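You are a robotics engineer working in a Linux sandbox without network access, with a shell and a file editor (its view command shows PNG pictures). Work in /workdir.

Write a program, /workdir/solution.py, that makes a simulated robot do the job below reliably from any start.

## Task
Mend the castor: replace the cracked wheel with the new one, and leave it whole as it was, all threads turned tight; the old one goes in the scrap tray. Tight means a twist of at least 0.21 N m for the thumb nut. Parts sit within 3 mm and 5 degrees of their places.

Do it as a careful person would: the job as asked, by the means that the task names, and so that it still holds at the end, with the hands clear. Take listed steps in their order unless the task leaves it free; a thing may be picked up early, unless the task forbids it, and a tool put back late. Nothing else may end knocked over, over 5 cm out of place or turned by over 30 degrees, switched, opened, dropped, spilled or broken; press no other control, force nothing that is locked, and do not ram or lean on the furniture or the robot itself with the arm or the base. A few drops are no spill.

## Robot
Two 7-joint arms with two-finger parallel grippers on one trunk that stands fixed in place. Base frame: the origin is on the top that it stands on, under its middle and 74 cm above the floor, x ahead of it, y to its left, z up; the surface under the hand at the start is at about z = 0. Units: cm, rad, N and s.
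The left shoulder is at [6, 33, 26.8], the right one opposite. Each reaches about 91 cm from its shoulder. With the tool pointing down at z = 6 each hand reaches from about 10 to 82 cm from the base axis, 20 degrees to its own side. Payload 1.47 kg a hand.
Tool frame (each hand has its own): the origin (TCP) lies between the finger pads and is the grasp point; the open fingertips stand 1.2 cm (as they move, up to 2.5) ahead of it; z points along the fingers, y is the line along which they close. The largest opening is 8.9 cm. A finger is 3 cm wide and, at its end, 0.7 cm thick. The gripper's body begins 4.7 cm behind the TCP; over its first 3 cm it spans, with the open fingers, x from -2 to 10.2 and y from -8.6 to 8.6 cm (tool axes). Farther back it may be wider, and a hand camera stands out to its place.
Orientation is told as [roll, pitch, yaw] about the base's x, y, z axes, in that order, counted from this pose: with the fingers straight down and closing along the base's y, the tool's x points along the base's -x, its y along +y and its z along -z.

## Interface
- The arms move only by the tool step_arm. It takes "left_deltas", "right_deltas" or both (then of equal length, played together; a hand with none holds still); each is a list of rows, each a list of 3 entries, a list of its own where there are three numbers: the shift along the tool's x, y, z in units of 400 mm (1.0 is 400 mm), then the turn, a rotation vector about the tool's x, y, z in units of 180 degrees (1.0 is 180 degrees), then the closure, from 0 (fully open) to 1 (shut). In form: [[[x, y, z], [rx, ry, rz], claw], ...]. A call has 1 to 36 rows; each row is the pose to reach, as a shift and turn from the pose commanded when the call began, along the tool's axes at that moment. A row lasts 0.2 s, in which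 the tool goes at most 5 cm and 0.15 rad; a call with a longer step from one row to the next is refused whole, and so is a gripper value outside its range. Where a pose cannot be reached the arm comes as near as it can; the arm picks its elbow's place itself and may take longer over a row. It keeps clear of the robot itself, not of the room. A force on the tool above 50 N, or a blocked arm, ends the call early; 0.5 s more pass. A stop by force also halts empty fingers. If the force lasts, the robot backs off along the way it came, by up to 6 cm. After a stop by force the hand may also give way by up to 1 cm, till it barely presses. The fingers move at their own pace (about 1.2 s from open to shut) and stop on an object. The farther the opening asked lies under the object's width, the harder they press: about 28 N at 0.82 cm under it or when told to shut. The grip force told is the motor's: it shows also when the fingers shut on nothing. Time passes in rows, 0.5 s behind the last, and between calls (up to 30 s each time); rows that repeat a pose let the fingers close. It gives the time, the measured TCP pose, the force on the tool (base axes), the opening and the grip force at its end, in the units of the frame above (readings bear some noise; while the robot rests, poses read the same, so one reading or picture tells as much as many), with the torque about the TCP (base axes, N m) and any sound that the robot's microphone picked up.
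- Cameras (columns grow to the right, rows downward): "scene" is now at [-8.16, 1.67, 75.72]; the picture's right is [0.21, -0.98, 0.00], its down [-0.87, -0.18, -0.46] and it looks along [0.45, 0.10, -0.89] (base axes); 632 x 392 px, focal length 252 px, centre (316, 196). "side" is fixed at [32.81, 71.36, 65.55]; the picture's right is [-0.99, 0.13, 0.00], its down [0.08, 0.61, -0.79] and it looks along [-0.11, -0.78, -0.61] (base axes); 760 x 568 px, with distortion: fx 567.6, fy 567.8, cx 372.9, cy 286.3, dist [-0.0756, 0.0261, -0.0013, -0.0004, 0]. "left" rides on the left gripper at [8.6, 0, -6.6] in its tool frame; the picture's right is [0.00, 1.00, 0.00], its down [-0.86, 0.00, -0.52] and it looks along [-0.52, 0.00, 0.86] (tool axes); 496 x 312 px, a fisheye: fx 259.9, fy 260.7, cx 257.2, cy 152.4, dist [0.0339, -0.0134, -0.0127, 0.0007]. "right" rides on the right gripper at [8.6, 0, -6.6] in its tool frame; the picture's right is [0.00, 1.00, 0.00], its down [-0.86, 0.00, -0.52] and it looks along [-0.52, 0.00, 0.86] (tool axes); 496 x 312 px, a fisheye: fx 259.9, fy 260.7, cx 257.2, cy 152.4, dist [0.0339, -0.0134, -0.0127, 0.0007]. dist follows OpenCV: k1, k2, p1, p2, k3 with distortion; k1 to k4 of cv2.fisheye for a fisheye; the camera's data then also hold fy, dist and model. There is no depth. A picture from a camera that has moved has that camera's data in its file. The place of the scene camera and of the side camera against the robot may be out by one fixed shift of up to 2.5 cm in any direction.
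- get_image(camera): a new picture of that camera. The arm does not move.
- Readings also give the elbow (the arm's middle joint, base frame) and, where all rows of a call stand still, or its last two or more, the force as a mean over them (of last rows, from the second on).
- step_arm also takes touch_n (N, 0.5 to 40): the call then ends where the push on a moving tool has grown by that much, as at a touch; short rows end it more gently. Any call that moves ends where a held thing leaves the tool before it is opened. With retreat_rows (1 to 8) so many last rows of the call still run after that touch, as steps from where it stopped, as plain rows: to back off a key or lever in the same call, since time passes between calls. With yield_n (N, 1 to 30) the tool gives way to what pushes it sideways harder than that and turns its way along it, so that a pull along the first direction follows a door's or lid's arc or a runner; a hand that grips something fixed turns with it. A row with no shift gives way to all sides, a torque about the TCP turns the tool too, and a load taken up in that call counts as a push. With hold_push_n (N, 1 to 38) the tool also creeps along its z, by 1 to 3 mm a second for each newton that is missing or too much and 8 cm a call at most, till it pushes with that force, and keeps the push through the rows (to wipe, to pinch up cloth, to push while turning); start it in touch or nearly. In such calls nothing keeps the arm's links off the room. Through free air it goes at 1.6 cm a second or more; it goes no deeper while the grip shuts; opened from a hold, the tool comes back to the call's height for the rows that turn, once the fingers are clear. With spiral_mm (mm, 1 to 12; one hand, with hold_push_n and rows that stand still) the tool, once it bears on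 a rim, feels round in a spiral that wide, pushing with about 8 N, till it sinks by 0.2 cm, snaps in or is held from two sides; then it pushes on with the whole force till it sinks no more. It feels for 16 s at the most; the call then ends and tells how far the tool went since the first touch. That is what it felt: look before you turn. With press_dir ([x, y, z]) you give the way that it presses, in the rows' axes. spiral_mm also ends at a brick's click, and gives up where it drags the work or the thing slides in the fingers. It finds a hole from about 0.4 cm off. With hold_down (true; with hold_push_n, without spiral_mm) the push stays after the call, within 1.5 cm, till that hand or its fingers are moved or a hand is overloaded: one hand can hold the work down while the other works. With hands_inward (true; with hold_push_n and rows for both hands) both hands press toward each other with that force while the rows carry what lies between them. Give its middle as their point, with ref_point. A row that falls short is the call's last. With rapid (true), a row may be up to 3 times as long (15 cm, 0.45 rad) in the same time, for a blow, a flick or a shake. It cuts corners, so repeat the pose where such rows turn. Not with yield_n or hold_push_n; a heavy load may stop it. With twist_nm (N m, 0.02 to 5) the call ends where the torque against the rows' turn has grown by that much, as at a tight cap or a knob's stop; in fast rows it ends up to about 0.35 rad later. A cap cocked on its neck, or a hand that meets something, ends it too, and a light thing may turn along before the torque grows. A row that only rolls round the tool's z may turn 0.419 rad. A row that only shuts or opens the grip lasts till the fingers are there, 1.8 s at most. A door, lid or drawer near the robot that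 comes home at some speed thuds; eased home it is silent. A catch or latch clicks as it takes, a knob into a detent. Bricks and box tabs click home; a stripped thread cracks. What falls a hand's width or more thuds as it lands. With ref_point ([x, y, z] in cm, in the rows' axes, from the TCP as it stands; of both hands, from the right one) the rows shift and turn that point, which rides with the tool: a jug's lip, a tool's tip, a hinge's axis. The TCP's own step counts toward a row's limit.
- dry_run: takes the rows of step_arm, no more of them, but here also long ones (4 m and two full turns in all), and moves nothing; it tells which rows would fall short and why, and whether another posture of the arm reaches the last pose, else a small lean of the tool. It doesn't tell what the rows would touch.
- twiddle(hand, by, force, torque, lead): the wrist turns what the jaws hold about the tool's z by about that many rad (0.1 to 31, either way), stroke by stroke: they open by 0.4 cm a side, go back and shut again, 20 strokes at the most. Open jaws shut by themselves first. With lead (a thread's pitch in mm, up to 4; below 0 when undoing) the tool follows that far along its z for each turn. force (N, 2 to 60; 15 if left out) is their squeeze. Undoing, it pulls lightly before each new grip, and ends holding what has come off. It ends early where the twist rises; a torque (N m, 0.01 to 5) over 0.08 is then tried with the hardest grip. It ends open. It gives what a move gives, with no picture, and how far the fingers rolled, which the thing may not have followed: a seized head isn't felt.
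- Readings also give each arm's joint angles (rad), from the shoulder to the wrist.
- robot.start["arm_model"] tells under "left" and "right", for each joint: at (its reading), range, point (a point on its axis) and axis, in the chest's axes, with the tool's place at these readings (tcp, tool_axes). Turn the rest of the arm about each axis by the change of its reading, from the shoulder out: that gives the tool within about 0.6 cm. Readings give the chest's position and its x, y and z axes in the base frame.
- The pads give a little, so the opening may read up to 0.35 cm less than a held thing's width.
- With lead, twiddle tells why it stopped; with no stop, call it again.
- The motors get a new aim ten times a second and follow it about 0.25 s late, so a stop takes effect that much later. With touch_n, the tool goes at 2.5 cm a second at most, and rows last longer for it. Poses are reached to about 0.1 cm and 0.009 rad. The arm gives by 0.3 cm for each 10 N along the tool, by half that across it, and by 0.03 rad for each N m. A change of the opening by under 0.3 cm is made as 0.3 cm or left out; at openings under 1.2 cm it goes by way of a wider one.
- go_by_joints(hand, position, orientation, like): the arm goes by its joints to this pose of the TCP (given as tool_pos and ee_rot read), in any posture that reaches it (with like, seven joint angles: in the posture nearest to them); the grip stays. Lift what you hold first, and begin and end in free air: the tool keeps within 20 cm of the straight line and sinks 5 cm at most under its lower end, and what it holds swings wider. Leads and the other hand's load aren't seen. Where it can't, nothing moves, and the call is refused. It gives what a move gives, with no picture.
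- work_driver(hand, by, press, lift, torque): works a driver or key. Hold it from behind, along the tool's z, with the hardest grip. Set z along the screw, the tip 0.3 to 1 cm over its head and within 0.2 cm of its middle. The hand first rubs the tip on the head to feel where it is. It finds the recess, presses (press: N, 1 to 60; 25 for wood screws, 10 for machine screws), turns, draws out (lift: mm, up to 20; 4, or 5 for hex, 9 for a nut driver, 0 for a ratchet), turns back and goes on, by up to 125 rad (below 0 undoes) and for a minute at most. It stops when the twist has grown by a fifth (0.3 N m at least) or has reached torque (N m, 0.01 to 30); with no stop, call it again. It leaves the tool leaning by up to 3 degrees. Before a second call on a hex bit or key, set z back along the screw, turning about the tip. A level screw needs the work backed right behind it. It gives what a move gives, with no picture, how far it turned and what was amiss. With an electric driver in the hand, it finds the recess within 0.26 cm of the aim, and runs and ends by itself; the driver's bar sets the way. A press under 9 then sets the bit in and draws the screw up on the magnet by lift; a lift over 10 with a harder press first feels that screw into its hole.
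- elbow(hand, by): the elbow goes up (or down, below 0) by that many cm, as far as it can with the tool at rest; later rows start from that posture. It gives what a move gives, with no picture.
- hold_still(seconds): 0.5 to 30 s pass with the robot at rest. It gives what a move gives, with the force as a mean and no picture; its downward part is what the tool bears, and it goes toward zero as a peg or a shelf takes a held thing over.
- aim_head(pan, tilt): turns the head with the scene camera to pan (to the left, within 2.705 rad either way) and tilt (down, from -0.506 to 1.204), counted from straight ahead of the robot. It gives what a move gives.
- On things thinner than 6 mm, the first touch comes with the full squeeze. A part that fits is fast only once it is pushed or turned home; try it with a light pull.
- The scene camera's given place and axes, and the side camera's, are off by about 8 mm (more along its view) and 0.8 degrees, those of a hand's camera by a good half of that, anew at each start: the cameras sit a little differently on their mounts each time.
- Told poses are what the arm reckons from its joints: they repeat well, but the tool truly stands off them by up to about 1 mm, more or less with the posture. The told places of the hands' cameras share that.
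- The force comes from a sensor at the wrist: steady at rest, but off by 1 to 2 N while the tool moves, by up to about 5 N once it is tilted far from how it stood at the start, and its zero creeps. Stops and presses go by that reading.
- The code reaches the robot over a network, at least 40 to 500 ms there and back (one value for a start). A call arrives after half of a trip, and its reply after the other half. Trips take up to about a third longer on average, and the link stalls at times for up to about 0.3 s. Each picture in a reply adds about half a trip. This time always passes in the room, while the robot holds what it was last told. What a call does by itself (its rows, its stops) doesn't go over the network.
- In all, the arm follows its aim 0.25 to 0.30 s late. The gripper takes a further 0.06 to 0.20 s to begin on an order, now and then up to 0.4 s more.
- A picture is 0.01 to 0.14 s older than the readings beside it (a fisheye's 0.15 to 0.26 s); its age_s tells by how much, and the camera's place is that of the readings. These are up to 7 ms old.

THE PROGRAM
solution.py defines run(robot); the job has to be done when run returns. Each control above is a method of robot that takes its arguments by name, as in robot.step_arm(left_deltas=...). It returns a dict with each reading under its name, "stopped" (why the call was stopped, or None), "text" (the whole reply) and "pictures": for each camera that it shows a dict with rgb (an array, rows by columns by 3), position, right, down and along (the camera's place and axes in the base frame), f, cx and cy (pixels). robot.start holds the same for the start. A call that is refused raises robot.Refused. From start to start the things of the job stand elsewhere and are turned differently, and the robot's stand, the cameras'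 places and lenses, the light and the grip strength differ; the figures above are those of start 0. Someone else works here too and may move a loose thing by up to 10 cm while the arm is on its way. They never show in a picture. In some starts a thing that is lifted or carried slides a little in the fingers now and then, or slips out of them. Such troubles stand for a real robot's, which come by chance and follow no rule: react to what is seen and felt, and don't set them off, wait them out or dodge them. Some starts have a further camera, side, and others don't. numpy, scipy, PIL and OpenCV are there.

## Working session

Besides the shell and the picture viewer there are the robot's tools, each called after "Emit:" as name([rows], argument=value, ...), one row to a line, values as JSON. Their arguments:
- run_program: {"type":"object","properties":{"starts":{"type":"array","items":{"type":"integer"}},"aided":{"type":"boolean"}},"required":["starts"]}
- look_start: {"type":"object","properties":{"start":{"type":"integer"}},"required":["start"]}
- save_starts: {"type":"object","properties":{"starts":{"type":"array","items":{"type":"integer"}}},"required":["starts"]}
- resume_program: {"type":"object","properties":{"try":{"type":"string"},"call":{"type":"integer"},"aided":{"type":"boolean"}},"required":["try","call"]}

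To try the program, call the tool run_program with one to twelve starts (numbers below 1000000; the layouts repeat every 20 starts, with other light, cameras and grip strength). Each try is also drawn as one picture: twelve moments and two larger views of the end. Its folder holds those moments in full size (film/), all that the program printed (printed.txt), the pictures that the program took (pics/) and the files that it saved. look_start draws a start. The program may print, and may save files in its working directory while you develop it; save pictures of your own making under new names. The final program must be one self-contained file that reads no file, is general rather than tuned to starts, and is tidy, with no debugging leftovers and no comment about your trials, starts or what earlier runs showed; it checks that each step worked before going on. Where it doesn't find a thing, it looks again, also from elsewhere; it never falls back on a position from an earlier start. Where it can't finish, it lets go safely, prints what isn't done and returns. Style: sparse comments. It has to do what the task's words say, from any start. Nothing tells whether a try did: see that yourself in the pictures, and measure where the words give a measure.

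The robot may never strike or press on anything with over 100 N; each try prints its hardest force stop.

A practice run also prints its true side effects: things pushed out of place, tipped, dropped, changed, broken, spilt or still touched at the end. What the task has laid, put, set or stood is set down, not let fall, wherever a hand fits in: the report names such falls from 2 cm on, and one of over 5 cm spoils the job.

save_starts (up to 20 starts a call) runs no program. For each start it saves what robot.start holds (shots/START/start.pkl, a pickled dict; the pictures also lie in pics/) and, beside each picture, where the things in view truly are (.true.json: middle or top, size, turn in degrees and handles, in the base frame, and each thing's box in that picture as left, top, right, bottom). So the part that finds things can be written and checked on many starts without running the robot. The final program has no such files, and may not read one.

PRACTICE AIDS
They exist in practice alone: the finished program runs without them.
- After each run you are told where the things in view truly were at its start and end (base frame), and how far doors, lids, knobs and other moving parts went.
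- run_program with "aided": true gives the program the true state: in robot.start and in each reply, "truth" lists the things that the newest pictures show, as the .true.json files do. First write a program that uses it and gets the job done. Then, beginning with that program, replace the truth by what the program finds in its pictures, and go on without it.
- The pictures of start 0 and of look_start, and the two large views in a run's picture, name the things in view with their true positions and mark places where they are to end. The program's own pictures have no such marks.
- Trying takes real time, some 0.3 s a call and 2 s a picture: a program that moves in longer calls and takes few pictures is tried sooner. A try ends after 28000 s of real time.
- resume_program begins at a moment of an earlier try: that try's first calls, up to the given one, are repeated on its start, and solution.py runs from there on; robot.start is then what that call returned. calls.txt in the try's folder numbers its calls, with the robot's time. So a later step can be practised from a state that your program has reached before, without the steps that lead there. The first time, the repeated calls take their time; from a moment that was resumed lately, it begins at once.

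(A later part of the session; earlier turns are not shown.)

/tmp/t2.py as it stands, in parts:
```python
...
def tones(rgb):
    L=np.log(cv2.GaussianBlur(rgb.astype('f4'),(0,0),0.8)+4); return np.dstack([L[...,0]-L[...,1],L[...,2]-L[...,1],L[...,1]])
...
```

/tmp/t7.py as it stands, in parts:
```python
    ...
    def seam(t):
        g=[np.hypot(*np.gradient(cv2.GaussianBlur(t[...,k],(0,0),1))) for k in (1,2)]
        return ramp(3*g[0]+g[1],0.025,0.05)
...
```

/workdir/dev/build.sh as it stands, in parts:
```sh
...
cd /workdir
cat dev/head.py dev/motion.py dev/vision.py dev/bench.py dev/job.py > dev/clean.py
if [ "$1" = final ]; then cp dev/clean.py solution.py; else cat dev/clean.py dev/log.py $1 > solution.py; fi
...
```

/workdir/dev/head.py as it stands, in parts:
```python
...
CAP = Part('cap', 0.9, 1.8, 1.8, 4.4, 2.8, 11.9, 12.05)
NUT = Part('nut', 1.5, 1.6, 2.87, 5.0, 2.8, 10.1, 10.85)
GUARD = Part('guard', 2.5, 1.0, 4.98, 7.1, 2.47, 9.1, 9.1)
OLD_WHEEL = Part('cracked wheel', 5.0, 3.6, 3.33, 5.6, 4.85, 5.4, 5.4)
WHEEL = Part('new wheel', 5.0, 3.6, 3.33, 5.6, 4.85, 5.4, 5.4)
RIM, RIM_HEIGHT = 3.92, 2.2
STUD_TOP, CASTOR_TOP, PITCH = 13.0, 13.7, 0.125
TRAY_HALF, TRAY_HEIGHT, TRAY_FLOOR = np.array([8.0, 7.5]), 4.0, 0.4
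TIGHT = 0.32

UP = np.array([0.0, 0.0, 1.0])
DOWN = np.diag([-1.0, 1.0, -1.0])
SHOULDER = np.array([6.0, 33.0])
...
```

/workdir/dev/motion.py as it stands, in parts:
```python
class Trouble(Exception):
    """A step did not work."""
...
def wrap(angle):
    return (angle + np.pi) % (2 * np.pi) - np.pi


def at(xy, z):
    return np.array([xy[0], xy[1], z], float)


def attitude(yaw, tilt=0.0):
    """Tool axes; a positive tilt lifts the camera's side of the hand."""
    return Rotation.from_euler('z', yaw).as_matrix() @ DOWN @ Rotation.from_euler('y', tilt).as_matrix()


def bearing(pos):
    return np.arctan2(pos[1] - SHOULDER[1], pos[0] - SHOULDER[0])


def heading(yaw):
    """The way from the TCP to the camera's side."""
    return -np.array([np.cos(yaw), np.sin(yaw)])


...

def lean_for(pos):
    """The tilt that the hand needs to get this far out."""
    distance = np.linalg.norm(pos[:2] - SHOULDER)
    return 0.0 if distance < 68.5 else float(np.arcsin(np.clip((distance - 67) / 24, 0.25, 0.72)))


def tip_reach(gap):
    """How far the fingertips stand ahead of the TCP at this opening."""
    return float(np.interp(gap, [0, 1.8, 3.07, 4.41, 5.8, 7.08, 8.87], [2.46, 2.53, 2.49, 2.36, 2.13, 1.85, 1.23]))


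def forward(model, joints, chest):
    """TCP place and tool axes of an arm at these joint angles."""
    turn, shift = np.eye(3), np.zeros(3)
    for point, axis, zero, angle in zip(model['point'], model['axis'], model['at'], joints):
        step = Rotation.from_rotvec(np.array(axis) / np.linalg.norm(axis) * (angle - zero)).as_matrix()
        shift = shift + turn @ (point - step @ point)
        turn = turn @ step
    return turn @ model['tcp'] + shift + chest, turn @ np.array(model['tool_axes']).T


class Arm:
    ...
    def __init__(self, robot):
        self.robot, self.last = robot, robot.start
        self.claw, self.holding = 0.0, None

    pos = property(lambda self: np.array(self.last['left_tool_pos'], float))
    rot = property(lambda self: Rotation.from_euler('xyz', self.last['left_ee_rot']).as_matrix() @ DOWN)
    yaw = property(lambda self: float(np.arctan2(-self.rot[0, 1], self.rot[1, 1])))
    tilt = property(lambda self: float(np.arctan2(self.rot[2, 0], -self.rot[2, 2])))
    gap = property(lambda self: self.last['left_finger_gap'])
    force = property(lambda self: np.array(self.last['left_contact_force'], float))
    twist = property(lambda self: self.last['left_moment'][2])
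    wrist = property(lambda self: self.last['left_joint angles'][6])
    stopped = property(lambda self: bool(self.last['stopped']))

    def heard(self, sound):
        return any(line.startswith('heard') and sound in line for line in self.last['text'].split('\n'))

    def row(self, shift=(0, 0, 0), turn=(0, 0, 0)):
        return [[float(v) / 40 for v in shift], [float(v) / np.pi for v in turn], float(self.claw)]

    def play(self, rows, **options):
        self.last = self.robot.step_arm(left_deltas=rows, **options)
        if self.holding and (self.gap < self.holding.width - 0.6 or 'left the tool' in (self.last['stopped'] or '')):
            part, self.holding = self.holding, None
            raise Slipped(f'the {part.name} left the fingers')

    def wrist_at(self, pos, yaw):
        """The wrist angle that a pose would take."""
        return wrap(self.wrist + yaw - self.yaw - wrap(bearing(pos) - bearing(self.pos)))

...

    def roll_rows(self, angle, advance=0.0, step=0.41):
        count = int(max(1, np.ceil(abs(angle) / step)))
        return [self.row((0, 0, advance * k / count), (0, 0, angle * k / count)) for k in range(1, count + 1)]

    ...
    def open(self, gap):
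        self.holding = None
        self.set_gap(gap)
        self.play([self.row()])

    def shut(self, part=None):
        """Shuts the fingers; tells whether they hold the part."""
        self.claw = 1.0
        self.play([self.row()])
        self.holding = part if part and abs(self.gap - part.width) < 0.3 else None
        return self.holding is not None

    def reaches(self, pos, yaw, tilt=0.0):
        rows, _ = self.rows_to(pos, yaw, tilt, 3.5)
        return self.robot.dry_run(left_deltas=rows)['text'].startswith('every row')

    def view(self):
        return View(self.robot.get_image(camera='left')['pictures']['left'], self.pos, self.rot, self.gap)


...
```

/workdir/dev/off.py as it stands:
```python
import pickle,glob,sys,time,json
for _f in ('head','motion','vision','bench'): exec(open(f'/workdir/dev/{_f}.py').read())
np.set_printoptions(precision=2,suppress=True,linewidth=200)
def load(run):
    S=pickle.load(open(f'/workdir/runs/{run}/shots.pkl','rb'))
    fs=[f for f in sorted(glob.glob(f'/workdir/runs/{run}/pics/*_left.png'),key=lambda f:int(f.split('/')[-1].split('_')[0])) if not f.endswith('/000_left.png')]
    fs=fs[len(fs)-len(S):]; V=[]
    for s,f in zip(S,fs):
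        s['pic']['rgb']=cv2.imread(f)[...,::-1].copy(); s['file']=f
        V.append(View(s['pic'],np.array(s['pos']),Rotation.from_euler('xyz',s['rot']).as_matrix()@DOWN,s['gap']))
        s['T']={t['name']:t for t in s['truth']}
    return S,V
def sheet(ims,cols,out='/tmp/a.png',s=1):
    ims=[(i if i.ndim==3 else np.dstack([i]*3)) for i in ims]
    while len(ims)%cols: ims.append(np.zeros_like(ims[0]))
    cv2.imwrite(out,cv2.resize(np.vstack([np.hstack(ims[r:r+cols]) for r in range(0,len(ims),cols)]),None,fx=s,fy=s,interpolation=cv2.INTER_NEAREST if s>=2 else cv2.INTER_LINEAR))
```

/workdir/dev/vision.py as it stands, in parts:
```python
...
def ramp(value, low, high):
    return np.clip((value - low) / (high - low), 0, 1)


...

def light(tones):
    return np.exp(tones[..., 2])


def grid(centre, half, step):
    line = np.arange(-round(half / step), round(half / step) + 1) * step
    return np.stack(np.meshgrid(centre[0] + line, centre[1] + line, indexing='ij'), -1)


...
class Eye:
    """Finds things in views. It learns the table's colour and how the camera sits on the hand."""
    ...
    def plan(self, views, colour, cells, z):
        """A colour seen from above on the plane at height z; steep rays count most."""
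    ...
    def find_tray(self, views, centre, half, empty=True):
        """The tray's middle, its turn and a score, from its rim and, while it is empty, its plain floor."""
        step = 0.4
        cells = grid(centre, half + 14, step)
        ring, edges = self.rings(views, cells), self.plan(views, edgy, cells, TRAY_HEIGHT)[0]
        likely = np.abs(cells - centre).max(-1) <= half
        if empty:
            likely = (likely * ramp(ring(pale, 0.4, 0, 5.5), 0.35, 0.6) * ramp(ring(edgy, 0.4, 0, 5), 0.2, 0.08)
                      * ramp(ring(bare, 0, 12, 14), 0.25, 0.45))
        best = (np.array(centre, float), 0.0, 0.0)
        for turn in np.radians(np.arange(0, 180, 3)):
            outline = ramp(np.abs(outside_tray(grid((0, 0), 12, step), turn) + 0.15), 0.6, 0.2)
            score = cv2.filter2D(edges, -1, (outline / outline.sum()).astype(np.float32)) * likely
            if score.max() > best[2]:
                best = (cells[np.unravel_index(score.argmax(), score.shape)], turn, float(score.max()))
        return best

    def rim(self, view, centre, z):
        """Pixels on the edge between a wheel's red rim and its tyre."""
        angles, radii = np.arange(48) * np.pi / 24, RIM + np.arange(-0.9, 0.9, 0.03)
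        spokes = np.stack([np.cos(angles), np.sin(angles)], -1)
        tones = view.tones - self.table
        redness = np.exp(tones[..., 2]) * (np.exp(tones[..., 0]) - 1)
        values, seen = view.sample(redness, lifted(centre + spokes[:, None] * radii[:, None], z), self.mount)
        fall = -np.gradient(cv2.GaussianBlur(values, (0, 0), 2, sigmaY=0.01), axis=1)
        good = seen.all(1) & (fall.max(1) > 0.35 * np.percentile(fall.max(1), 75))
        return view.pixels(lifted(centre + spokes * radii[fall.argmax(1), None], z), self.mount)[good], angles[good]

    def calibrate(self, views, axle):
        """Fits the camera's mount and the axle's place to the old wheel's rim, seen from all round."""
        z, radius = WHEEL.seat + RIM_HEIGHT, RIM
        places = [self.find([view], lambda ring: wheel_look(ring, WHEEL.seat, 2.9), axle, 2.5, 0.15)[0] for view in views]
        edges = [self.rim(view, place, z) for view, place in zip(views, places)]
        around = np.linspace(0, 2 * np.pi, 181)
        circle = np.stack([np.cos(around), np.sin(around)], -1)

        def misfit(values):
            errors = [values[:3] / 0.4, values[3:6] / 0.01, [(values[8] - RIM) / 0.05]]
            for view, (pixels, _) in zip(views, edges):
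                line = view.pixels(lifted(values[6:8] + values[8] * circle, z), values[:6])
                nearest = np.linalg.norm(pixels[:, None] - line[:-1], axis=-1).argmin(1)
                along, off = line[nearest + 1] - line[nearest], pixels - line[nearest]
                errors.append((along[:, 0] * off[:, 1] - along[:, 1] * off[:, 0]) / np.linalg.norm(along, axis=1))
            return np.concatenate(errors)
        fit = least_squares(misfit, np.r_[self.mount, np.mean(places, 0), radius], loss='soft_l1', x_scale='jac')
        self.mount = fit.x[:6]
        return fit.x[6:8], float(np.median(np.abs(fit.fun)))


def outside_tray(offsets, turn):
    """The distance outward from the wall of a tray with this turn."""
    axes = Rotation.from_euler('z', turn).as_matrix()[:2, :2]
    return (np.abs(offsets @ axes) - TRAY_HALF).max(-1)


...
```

View /tmp/a.png

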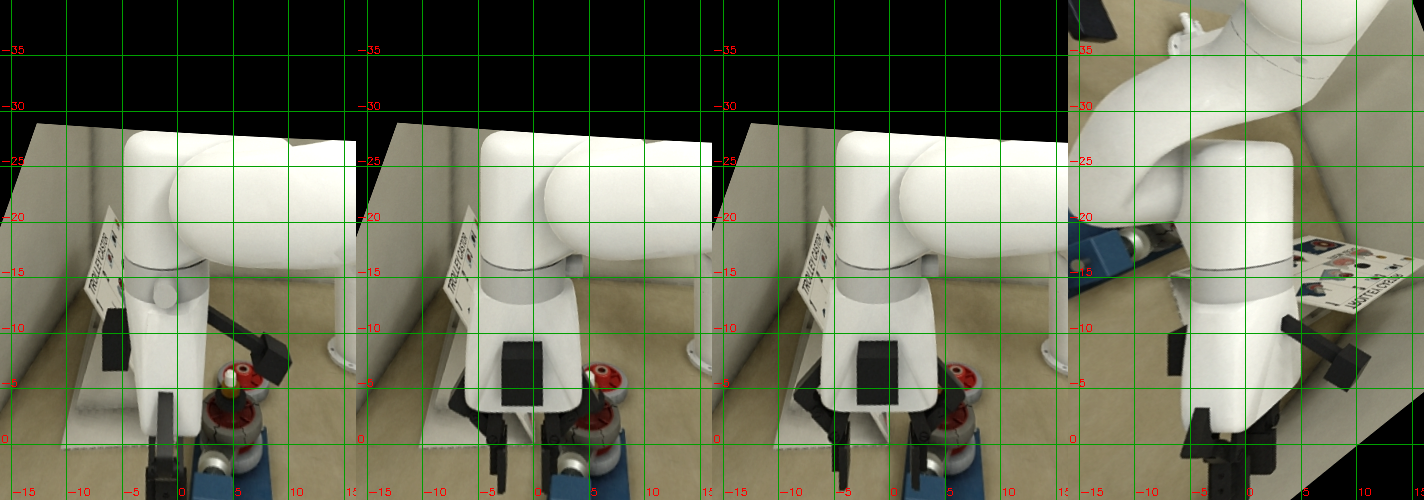

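```bash
cd /workdir; mkdir -p dev/old1; cp dev/head.py dev/motion.py dev/vision.py dev/bench.py dev/job.py dev/old1/
python3 - <<'E'
import re
m=open('dev/motion.py').read()
a=m.index('def lean_for'); b=m.index('def tip_reach')
m=m[:a]+'''def within_reach(pose):
    wrist = pose[:3] - 24 * attitude(*pose[3:])[:, 2]
    return np.linalg.norm(wrist[:2] - SHOULDER) < (68.5 if pose[4] == 0 else 67)


'''+m[b:]
a=m.index('def forward')
m=m[:a]+'''def hand_points(pose, gap, load=()):
    """Points on the outside of the hand, its load and the wrist; the body's are set a little low."""
    tip, half = tip_reach(gap), gap / 2
    ends = [(x, side * (half + y), z) for x in (-1.5, 0, 1.5) for side in (-1, 1)
            for y, z in ((0, tip), (0.7, tip), (1.4, -1.2))]
    body = [(x, y, -4.7) for x in (-2, 2) for y in np.linspace(-1, 1, 7) * min(5.2 + half, 8.6)]
    body += [(x, y, z) for x, z in ((-5.7, -8.3), (-5.7, -14), (5.5, -9), (9, -4.7), (10.8, -7.5)) for y in (-2, 2)]
    rot = attitude(*pose[3:])
    inward = (rot.T @ np.r_[SHOULDER - pose[:2], 0])[:2]
    wrist = [(*spoke, z) for z in (-20, -29) for spoke in 4 * inward / np.linalg.norm(inward) + 9.5 * spokes(12)]
    return pose[:3] + np.vstack([np.array([*ends, *load]) @ rot.T, np.array(body + wrist) @ rot.T - 0.5 * UP])


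'''+m[a:]
m=m.replace('''def attitude(yaw, tilt=0.0):
    """Tool axes; a positive tilt lifts the camera's side of the hand."""
    return Rotation.from_euler('z', yaw).as_matrix() @ DOWN @ Rotation.from_euler('y', tilt).as_matrix()
''','''def spokes(count):
    angles = np.arange(count) * 2 * np.pi / count
    return np.stack([np.cos(angles), np.sin(angles)], -1)


def attitude(yaw, tilt=0.0):
    """Tool axes; a positive tilt lifts the camera's side of the hand."""
    ahead = np.r_[heading(yaw), 0]
    return np.stack([np.cos(tilt) * ahead + np.sin(tilt) * UP, np.cross(ahead, UP),
                     np.sin(tilt) * ahead - np.cos(tilt) * UP], -1)
''')
m=m.replace('''def at(xy, z):
    return np.array([xy[0], xy[1], z], float)
''','''def at(place, z, yaw, tilt=0.0):
    """A pose of the TCP."""
    return np.array([place[0], place[1], z, yaw, tilt], float)
''')
a=m.index('    def wrist_at'); b=m.index('    def roll_rows')
m=m[:a]+'''    def unwound(self, pose):
        """The same pose, with the yaw that the wrist gets to without passing its stop."""
        swing = wrap(bearing(pose) - bearing(self.pos))
        wrist = wrap(self.wrist + pose[3] - self.yaw - swing)
        return at(pose, pose[2], self.yaw + wrist - self.wrist + swing, pose[4])

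    def steps(self, way, step):
        """Evenly timed poses from here along a way."""
        way = np.vstack([self.pose, way])
        legs = np.diff(way, axis=0)
        time = np.maximum(np.linalg.norm(legs[:, :3], axis=1) / step, np.linalg.norm(legs[:, 3:], axis=1) / 0.135)
        time = np.r_[0, np.cumsum(time + 1e-6)]
        ticks = np.linspace(0, time[-1], int(np.ceil(time[-1])) + 1)[1:]
        return np.stack([np.interp(ticks, time, column) for column in way.T], -1)

    def rows(self, poses):
        back = self.rot.T
        return [self.row(back @ (pose[:3] - self.pos), Rotation.from_matrix(back @ attitude(*pose[3:])).as_rotvec())
                for pose in poses]

    def follow(self, way, step=3.0, rest=0, touch=None):
        """Moves through poses; returns True if it ended at a touch."""
        poses = self.steps(way, step)
        while len(poses):
            count = min(33, int(np.sum(np.abs(poses[:, 3:] - poses[0, 3:]).sum(1) < 2.85)))
            rows, goal, poses = self.rows(poses[:count]), poses[count - 1], poses[count:]
            self.play(rows + rows[-1:] * (0 if len(poses) else rest), **({'touch_n': touch} if touch else {}))
            if self.stopped:
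                if touch and 'as was asked' in self.last['stopped']:
                    return True
                raise Trouble(self.last['stopped'])
            if 'out of reach' in self.last['text'] and np.linalg.norm(goal[:3] - self.pos) > 0.4:
                raise Trouble('a pose is out of reach')
        return False

    def go(self, pose, **options):
        return self.follow([self.unwound(pose)], **options)

    def height(self, z, **options):
        """Moves straight up or down."""
        return self.go(at(self.pos, z, self.yaw, self.tilt), **options)

    def settle(self, pose, within=0.035):
        for _ in range(4):
            if np.linalg.norm((pose[:3] - self.pos) * [1, 1, 0.5]) < within:
                return
            self.go(pose, step=1.0)

'''+m[b:]
a=m.index('    def reaches'); b=m.index('    def view')
m=m[:a]+'''    def reaches(self, way):
        poses = self.steps(way, 4.0)
        poses = poses[np.linspace(0, len(poses) - 1, min(len(poses), 36)).astype(int)]
        return self.robot.dry_run(left_deltas=self.rows(poses))['text'].startswith('every row')

'''+m[b:]
m=m.replace("    gap = property","    pose = property(lambda self: np.r_[self.pos, self.yaw, self.tilt])\n    gap = property")
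m=m.replace("self.claw, self.holding = 0.0, None","self.claw, self.holding, self.held_gap = 0.0, None, 0.0")
m=m.replace("self.gap < self.holding.width - 0.6","self.gap < min(self.held_gap, self.holding.height) - 0.4")
m=m.replace('''    def shut(self, part=None):
        """Shuts the fingers; tells whether they hold the part."""
        self.claw = 1.0
        self.play([self.row()])
        self.holding = part if part and abs(self.gap - part.width) < 0.3 else None
''','''    def shut(self, part=None, any_way=False):
        """Shuts the fingers; tells whether they hold the part, by its usual width or any way round."""
        self.claw = 1.0
        self.play([self.row()])
        fits = part and (abs(self.gap - part.width) < 0.3 or any_way and 0.9 < self.gap < part.width + 0.9)
        self.holding, self.held_gap = part if fits else None, self.gap
''')
m=m.replace("self.gap < min(self.held_gap, self.holding.height) - 0.4","self.gap < 0.6 * self.held_gap")
open('dev/motion.py','w').write(m)
E
python3 - <<'E'
exec(open('/workdir/dev/head.py').read()); exec(open('/workdir/dev/motion.py').read())
print(np.abs(attitude(0.7,0.4)-Rotation.from_euler('z', 0.7).as_matrix() @ DOWN @ Rotation.from_euler('y', 0.4).as_matrix()).max())
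E
python3 - <<'E'
v=open('/workdir/dev/vision.py').read()
v=v.replace('''def light(tones):
    return np.exp(tones[..., 2])
''','''def seam(tones):
    soft = cv2.GaussianBlur(tones, (0, 0), 1.0)
    return ramp(3 * np.hypot(*np.gradient(soft[..., 1])) + np.hypot(*np.gradient(soft[..., 2])), 0.025, 0.05)


def blue(tones):
    return ramp(tones[..., 1], 0.35, 0.55)
''')
v=v.replace('''        angles, radii = np.arange(48) * np.pi / 24, RIM + np.arange(-0.9, 0.9, 0.03)
        spokes = np.stack([np.cos(angles), np.sin(angles)], -1)
''','''        rays, radii = spokes(48), RIM + np.arange(-0.9, 0.9, 0.03)
''').replace("centre + spokes[:, None]","centre + rays[:, None]").replace("centre + spokes * radii[fall.argmax(1), None], z), self.mount)[good], angles[good]","centre + rays * radii[fall.argmax(1), None], z), self.mount)[good]")
v=v.replace('''        around = np.linspace(0, 2 * np.pi, 181)
        circle = np.stack([np.cos(around), np.sin(around)], -1)
''','''        circle = spokes(180)[np.arange(181) % 180]
''').replace("for view, (pixels, _) in zip","for view, pixels in zip").replace("z, radius = WHEEL.seat + RIM_HEIGHT, RIM","z = WHEEL.seat + RIM_HEIGHT").replace("np.mean(places, 0), radius]","np.mean(places, 0), RIM]")
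v=v.replace('''def outside_tray(offsets, turn):
    """The distance outward from the wall of a tray with this turn."""
    axes = Rotation.from_euler('z', turn).as_matrix()[:2, :2]
    return (np.abs(offsets @ axes) - TRAY_HALF).max(-1)
''','''def outside(offsets, turn, box):
    """The distance outward from a turned box, given by two corners."""
    local = offsets @ np.array([[np.cos(turn), -np.sin(turn)], [np.sin(turn), np.cos(turn)]])
    return np.maximum(box[0] - local, local - box[1]).max(-1)
''').replace("outside_tray(grid((0, 0), 12, step), turn)","outside(grid((0, 0), 12, step), turn, TRAY)")
open('/workdir/dev/vision.py','w').write(v)
h=open('/workdir/dev/head.py').read()
h=h.replace("TRAY_HALF, TRAY_HEIGHT, TRAY_FLOOR = np.array([8.0, 7.5]), 4.0, 0.4\n","""TRAY, TRAY_HEIGHT, TRAY_FLOOR = np.array([(-8.0, -7.5), (8.0, 7.5)]), 4.0, 0.4
PLATE, PLATE_HEIGHT = np.array([(-6.0, -6.0), (16.3, 6.0)]), 0.9
FORK, FORK_HEIGHT = np.array([(2.0, -5.2), (15.6, 1.0)]), 7.3
TALL = 27.0
""").replace("STUD_TOP, CASTOR_TOP, PITCH = 13.0, 13.7, 0.125","STUD_TOP, PITCH = 13.0, 0.125")
open('/workdir/dev/head.py','w').write(h)
E
cat > dev/bench.py <<'E'


class Bench:
    """A plan of the table: the castor, the tray and the loose parts; all else that isn't bare counts as tall."""

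    def __init__(self, eye, views, axle, wheel, tray, tray_turn):
        self.axle, self.tray, self.tray_turn = axle, tray, tray_turn
        self.fitted, self.places = {OLD_WHEEL, GUARD, NUT, CAP}, {WHEEL: wheel}
        near = grid(axle, 20, 0.5)
        plate = eye.plan(views, blue, near, PLATE_HEIGHT)[0]
        self.turn = max(np.radians(np.arange(0, 360, 2)), key=lambda turn: plate[outside(near - axle, turn, PLATE) < 0].sum())
        cells = self.cells = grid((35, 0), 70, 0.5)
        free = (eye.plan(views, bare, cells, 0)[0] > 0.6) & (eye.plan(views, seam, cells, 0)[0] < 0.5)
        free |= ((outside(cells - axle, self.turn, PLATE) < 2.5) | (np.linalg.norm(cells - wheel, axis=-1) < 7.5)
                 | (outside(cells - tray, tray_turn, TRAY) < 3.5))
        regions = label(free)[0]
        taken = regions != regions[tuple(np.round((axle - cells[0, 0]) / 0.5).astype(int))]
        blobs = label(taken)[0]
        taken &= np.bincount(blobs.ravel())[blobs] > 120
        self.room = 0.5 * (distance_transform_edt(~taken) - distance_transform_edt(taken))

    def solids(self, points, but=None):
        """For each thing, how far outside its outline the points are, and the heights that it spans."""
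        offsets, in_tray = points - self.axle, outside(points - self.tray, self.tray_turn, TRAY)
        radius = np.linalg.norm(offsets, axis=-1)
        yield np.full(radius.shape, -9.0), -99, 0.0
        yield map_coordinates(self.room, np.moveaxis(points - self.cells[0, 0], -1, 0) / 0.5, order=1, mode='nearest'), 0, TALL
        yield in_tray, 0, TRAY_FLOOR
        yield np.abs(in_tray) - 0.2, 0, TRAY_HEIGHT
        yield outside(offsets, self.turn, PLATE), 0, PLATE_HEIGHT
        yield outside(offsets, self.turn, FORK), 0, FORK_HEIGHT
        yield radius - 2.6, 0, WHEEL.seat
        yield radius - 0.4, 0, STUD_TOP
        stands = [(part, radius, part.seat) for part in self.fitted]
        stands += [(part, np.linalg.norm(points - place, axis=-1), 0.0) for part, place in self.places.items()]
        for part, distance, floor in stands:
            if part is not but:
                yield distance - part.radius, floor, floor + min(part.height, TYRE_HEIGHT)
                yield distance - part.width / 2, floor, floor + part.height

    def clearance(self, points, but=None):
        """How far sideways the points are from anything at their height."""
        return np.min([np.where((low - 0.3 < points[..., 2]) & (points[..., 2] < top), distance, 99)
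                       for distance, low, top in self.solids(points[..., :2], but)], 0)

    def surface(self, places, margin=0.0, but=None):
        """The height of the highest thing within a margin of each place."""
        return np.max([np.where(distance < margin, top, 0) for distance, _, top in self.solids(places, but)], 0)

    def route(self, start, goal, gap, held=None):
        """A way to a pose, or to the lowest clear one over it. With a part in the hand it keeps low."""
        line = np.linspace(start, goal, 2 + int(np.linalg.norm((goal - start) * [1, 1, 0, 10, 10])))
        load = [(*spoke * held.radius * share, held.grip) for spoke in spokes(10) for share in (0, 0.5, 1)] if held else []
        points = np.array([hand_points(pose, gap, load) for pose in line])
        margin = 1.2 if held else 2.0
        need = line[:, 2] + (self.surface(points[..., :2], margin, held) + margin - points[..., 2]).max(1)
        need = maximum_filter1d(need, 3, mode='nearest')
        need = np.minimum(np.maximum.accumulate(need), np.maximum.accumulate(need[::-1])[::-1])
        line[:, 2] = need if held else np.maximum(need, line[:, 2])
        line[0, 2] = max(line[0, 2], start[2])
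        return np.vstack([line, at(goal, max(goal[2], line[-1, 2]), *goal[3:])])

    def free_spot(self, part):
        """The nearest place to the axle with room for the hand all round."""
        cells = self.cells[::2, ::2]
        cost = (np.linalg.norm(cells - self.axle, axis=-1) + 10 * np.maximum(self.axle[0] - cells[..., 0], 0)
                + 10 * np.maximum(np.abs(np.linalg.norm(cells - SHOULDER, axis=-1) - 46) - 14, 0))
        for distance, _, top in self.solids(cells, part):
            if top > 0:
                cost += 10 * np.maximum((12.5 if top > 7 else part.radius + 6) - distance, 0)
        return cells[np.unravel_index(cost.argmin(), cost.shape)].copy()
E
sed -i 's/^from scipy.ndimage import .*/from scipy.ndimage import distance_transform_edt, label, map_coordinates, maximum_filter1d/; s/^RIM, RIM_HEIGHT = 3.92, 2.2/RIM, RIM_HEIGHT, TYRE_HEIGHT = 3.92, 2.2, 2.4/' dev/head.py
cat > /tmp/m.py <<'E'
exec(open('/workdir/dev/off.py').read())
ims=[]
for n in (0,1,2,4,5,7,11,14,15):
    S,V=load(f'015_start{n}'); T={}
    for s in S[:6][::-1]: T.update(s['T'])
    eye=Eye(V[:4]); ax,_=eye.calibrate(V[4:10],np.array(T['cracked wheel']['centre'][:2]))
    tr,turn,_=eye.find_tray(V[:4],(38,0),55)
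    t0=time.time(); b=Bench(eye,V[:4],ax,np.array(T['new wheel']['centre'][:2]),tr,turn); t1=time.time()
    im=np.dstack([eye.plan(V[:4],lambda t,c=c: np.exp(t[...,2]+[t[...,1],0,t[...,0]][c]),b.cells,0)[0] for c in range(3)])
    im=np.clip(im*140,0,255).astype(np.uint8); H=b.surface(b.cells); im[H>20]=im[H>20]*0.5+[0,0,100]
    im[cv2.Canny((H*30).clip(0,255).astype(np.uint8),20,40)>0]=(0,255,0)
    for p in (CAP,NUT,GUARD):
        s=b.free_spot(p); b.places[p]=s; cv2.circle(im,tuple(int(v) for v in ((s-b.cells[0,0])*2)[::-1]),int(p.radius*2)+1,(255,0,0),-1)
    print(n,round(np.degrees(b.turn)),round(t1-t0,2)); ims.append(im[50:250])
sheet(ims,3,s=1.7)
E
python3 /tmp/m.py | tr '\n' ';'
```

```text
1.1102230246251565e-16
0 90 0.16;1 90 0.15;2 90 0.15;4 88 0.14;5 90 0.15;7 88 0.15;11 90 0.15;14 90 0.16;15 90 0.16;
```

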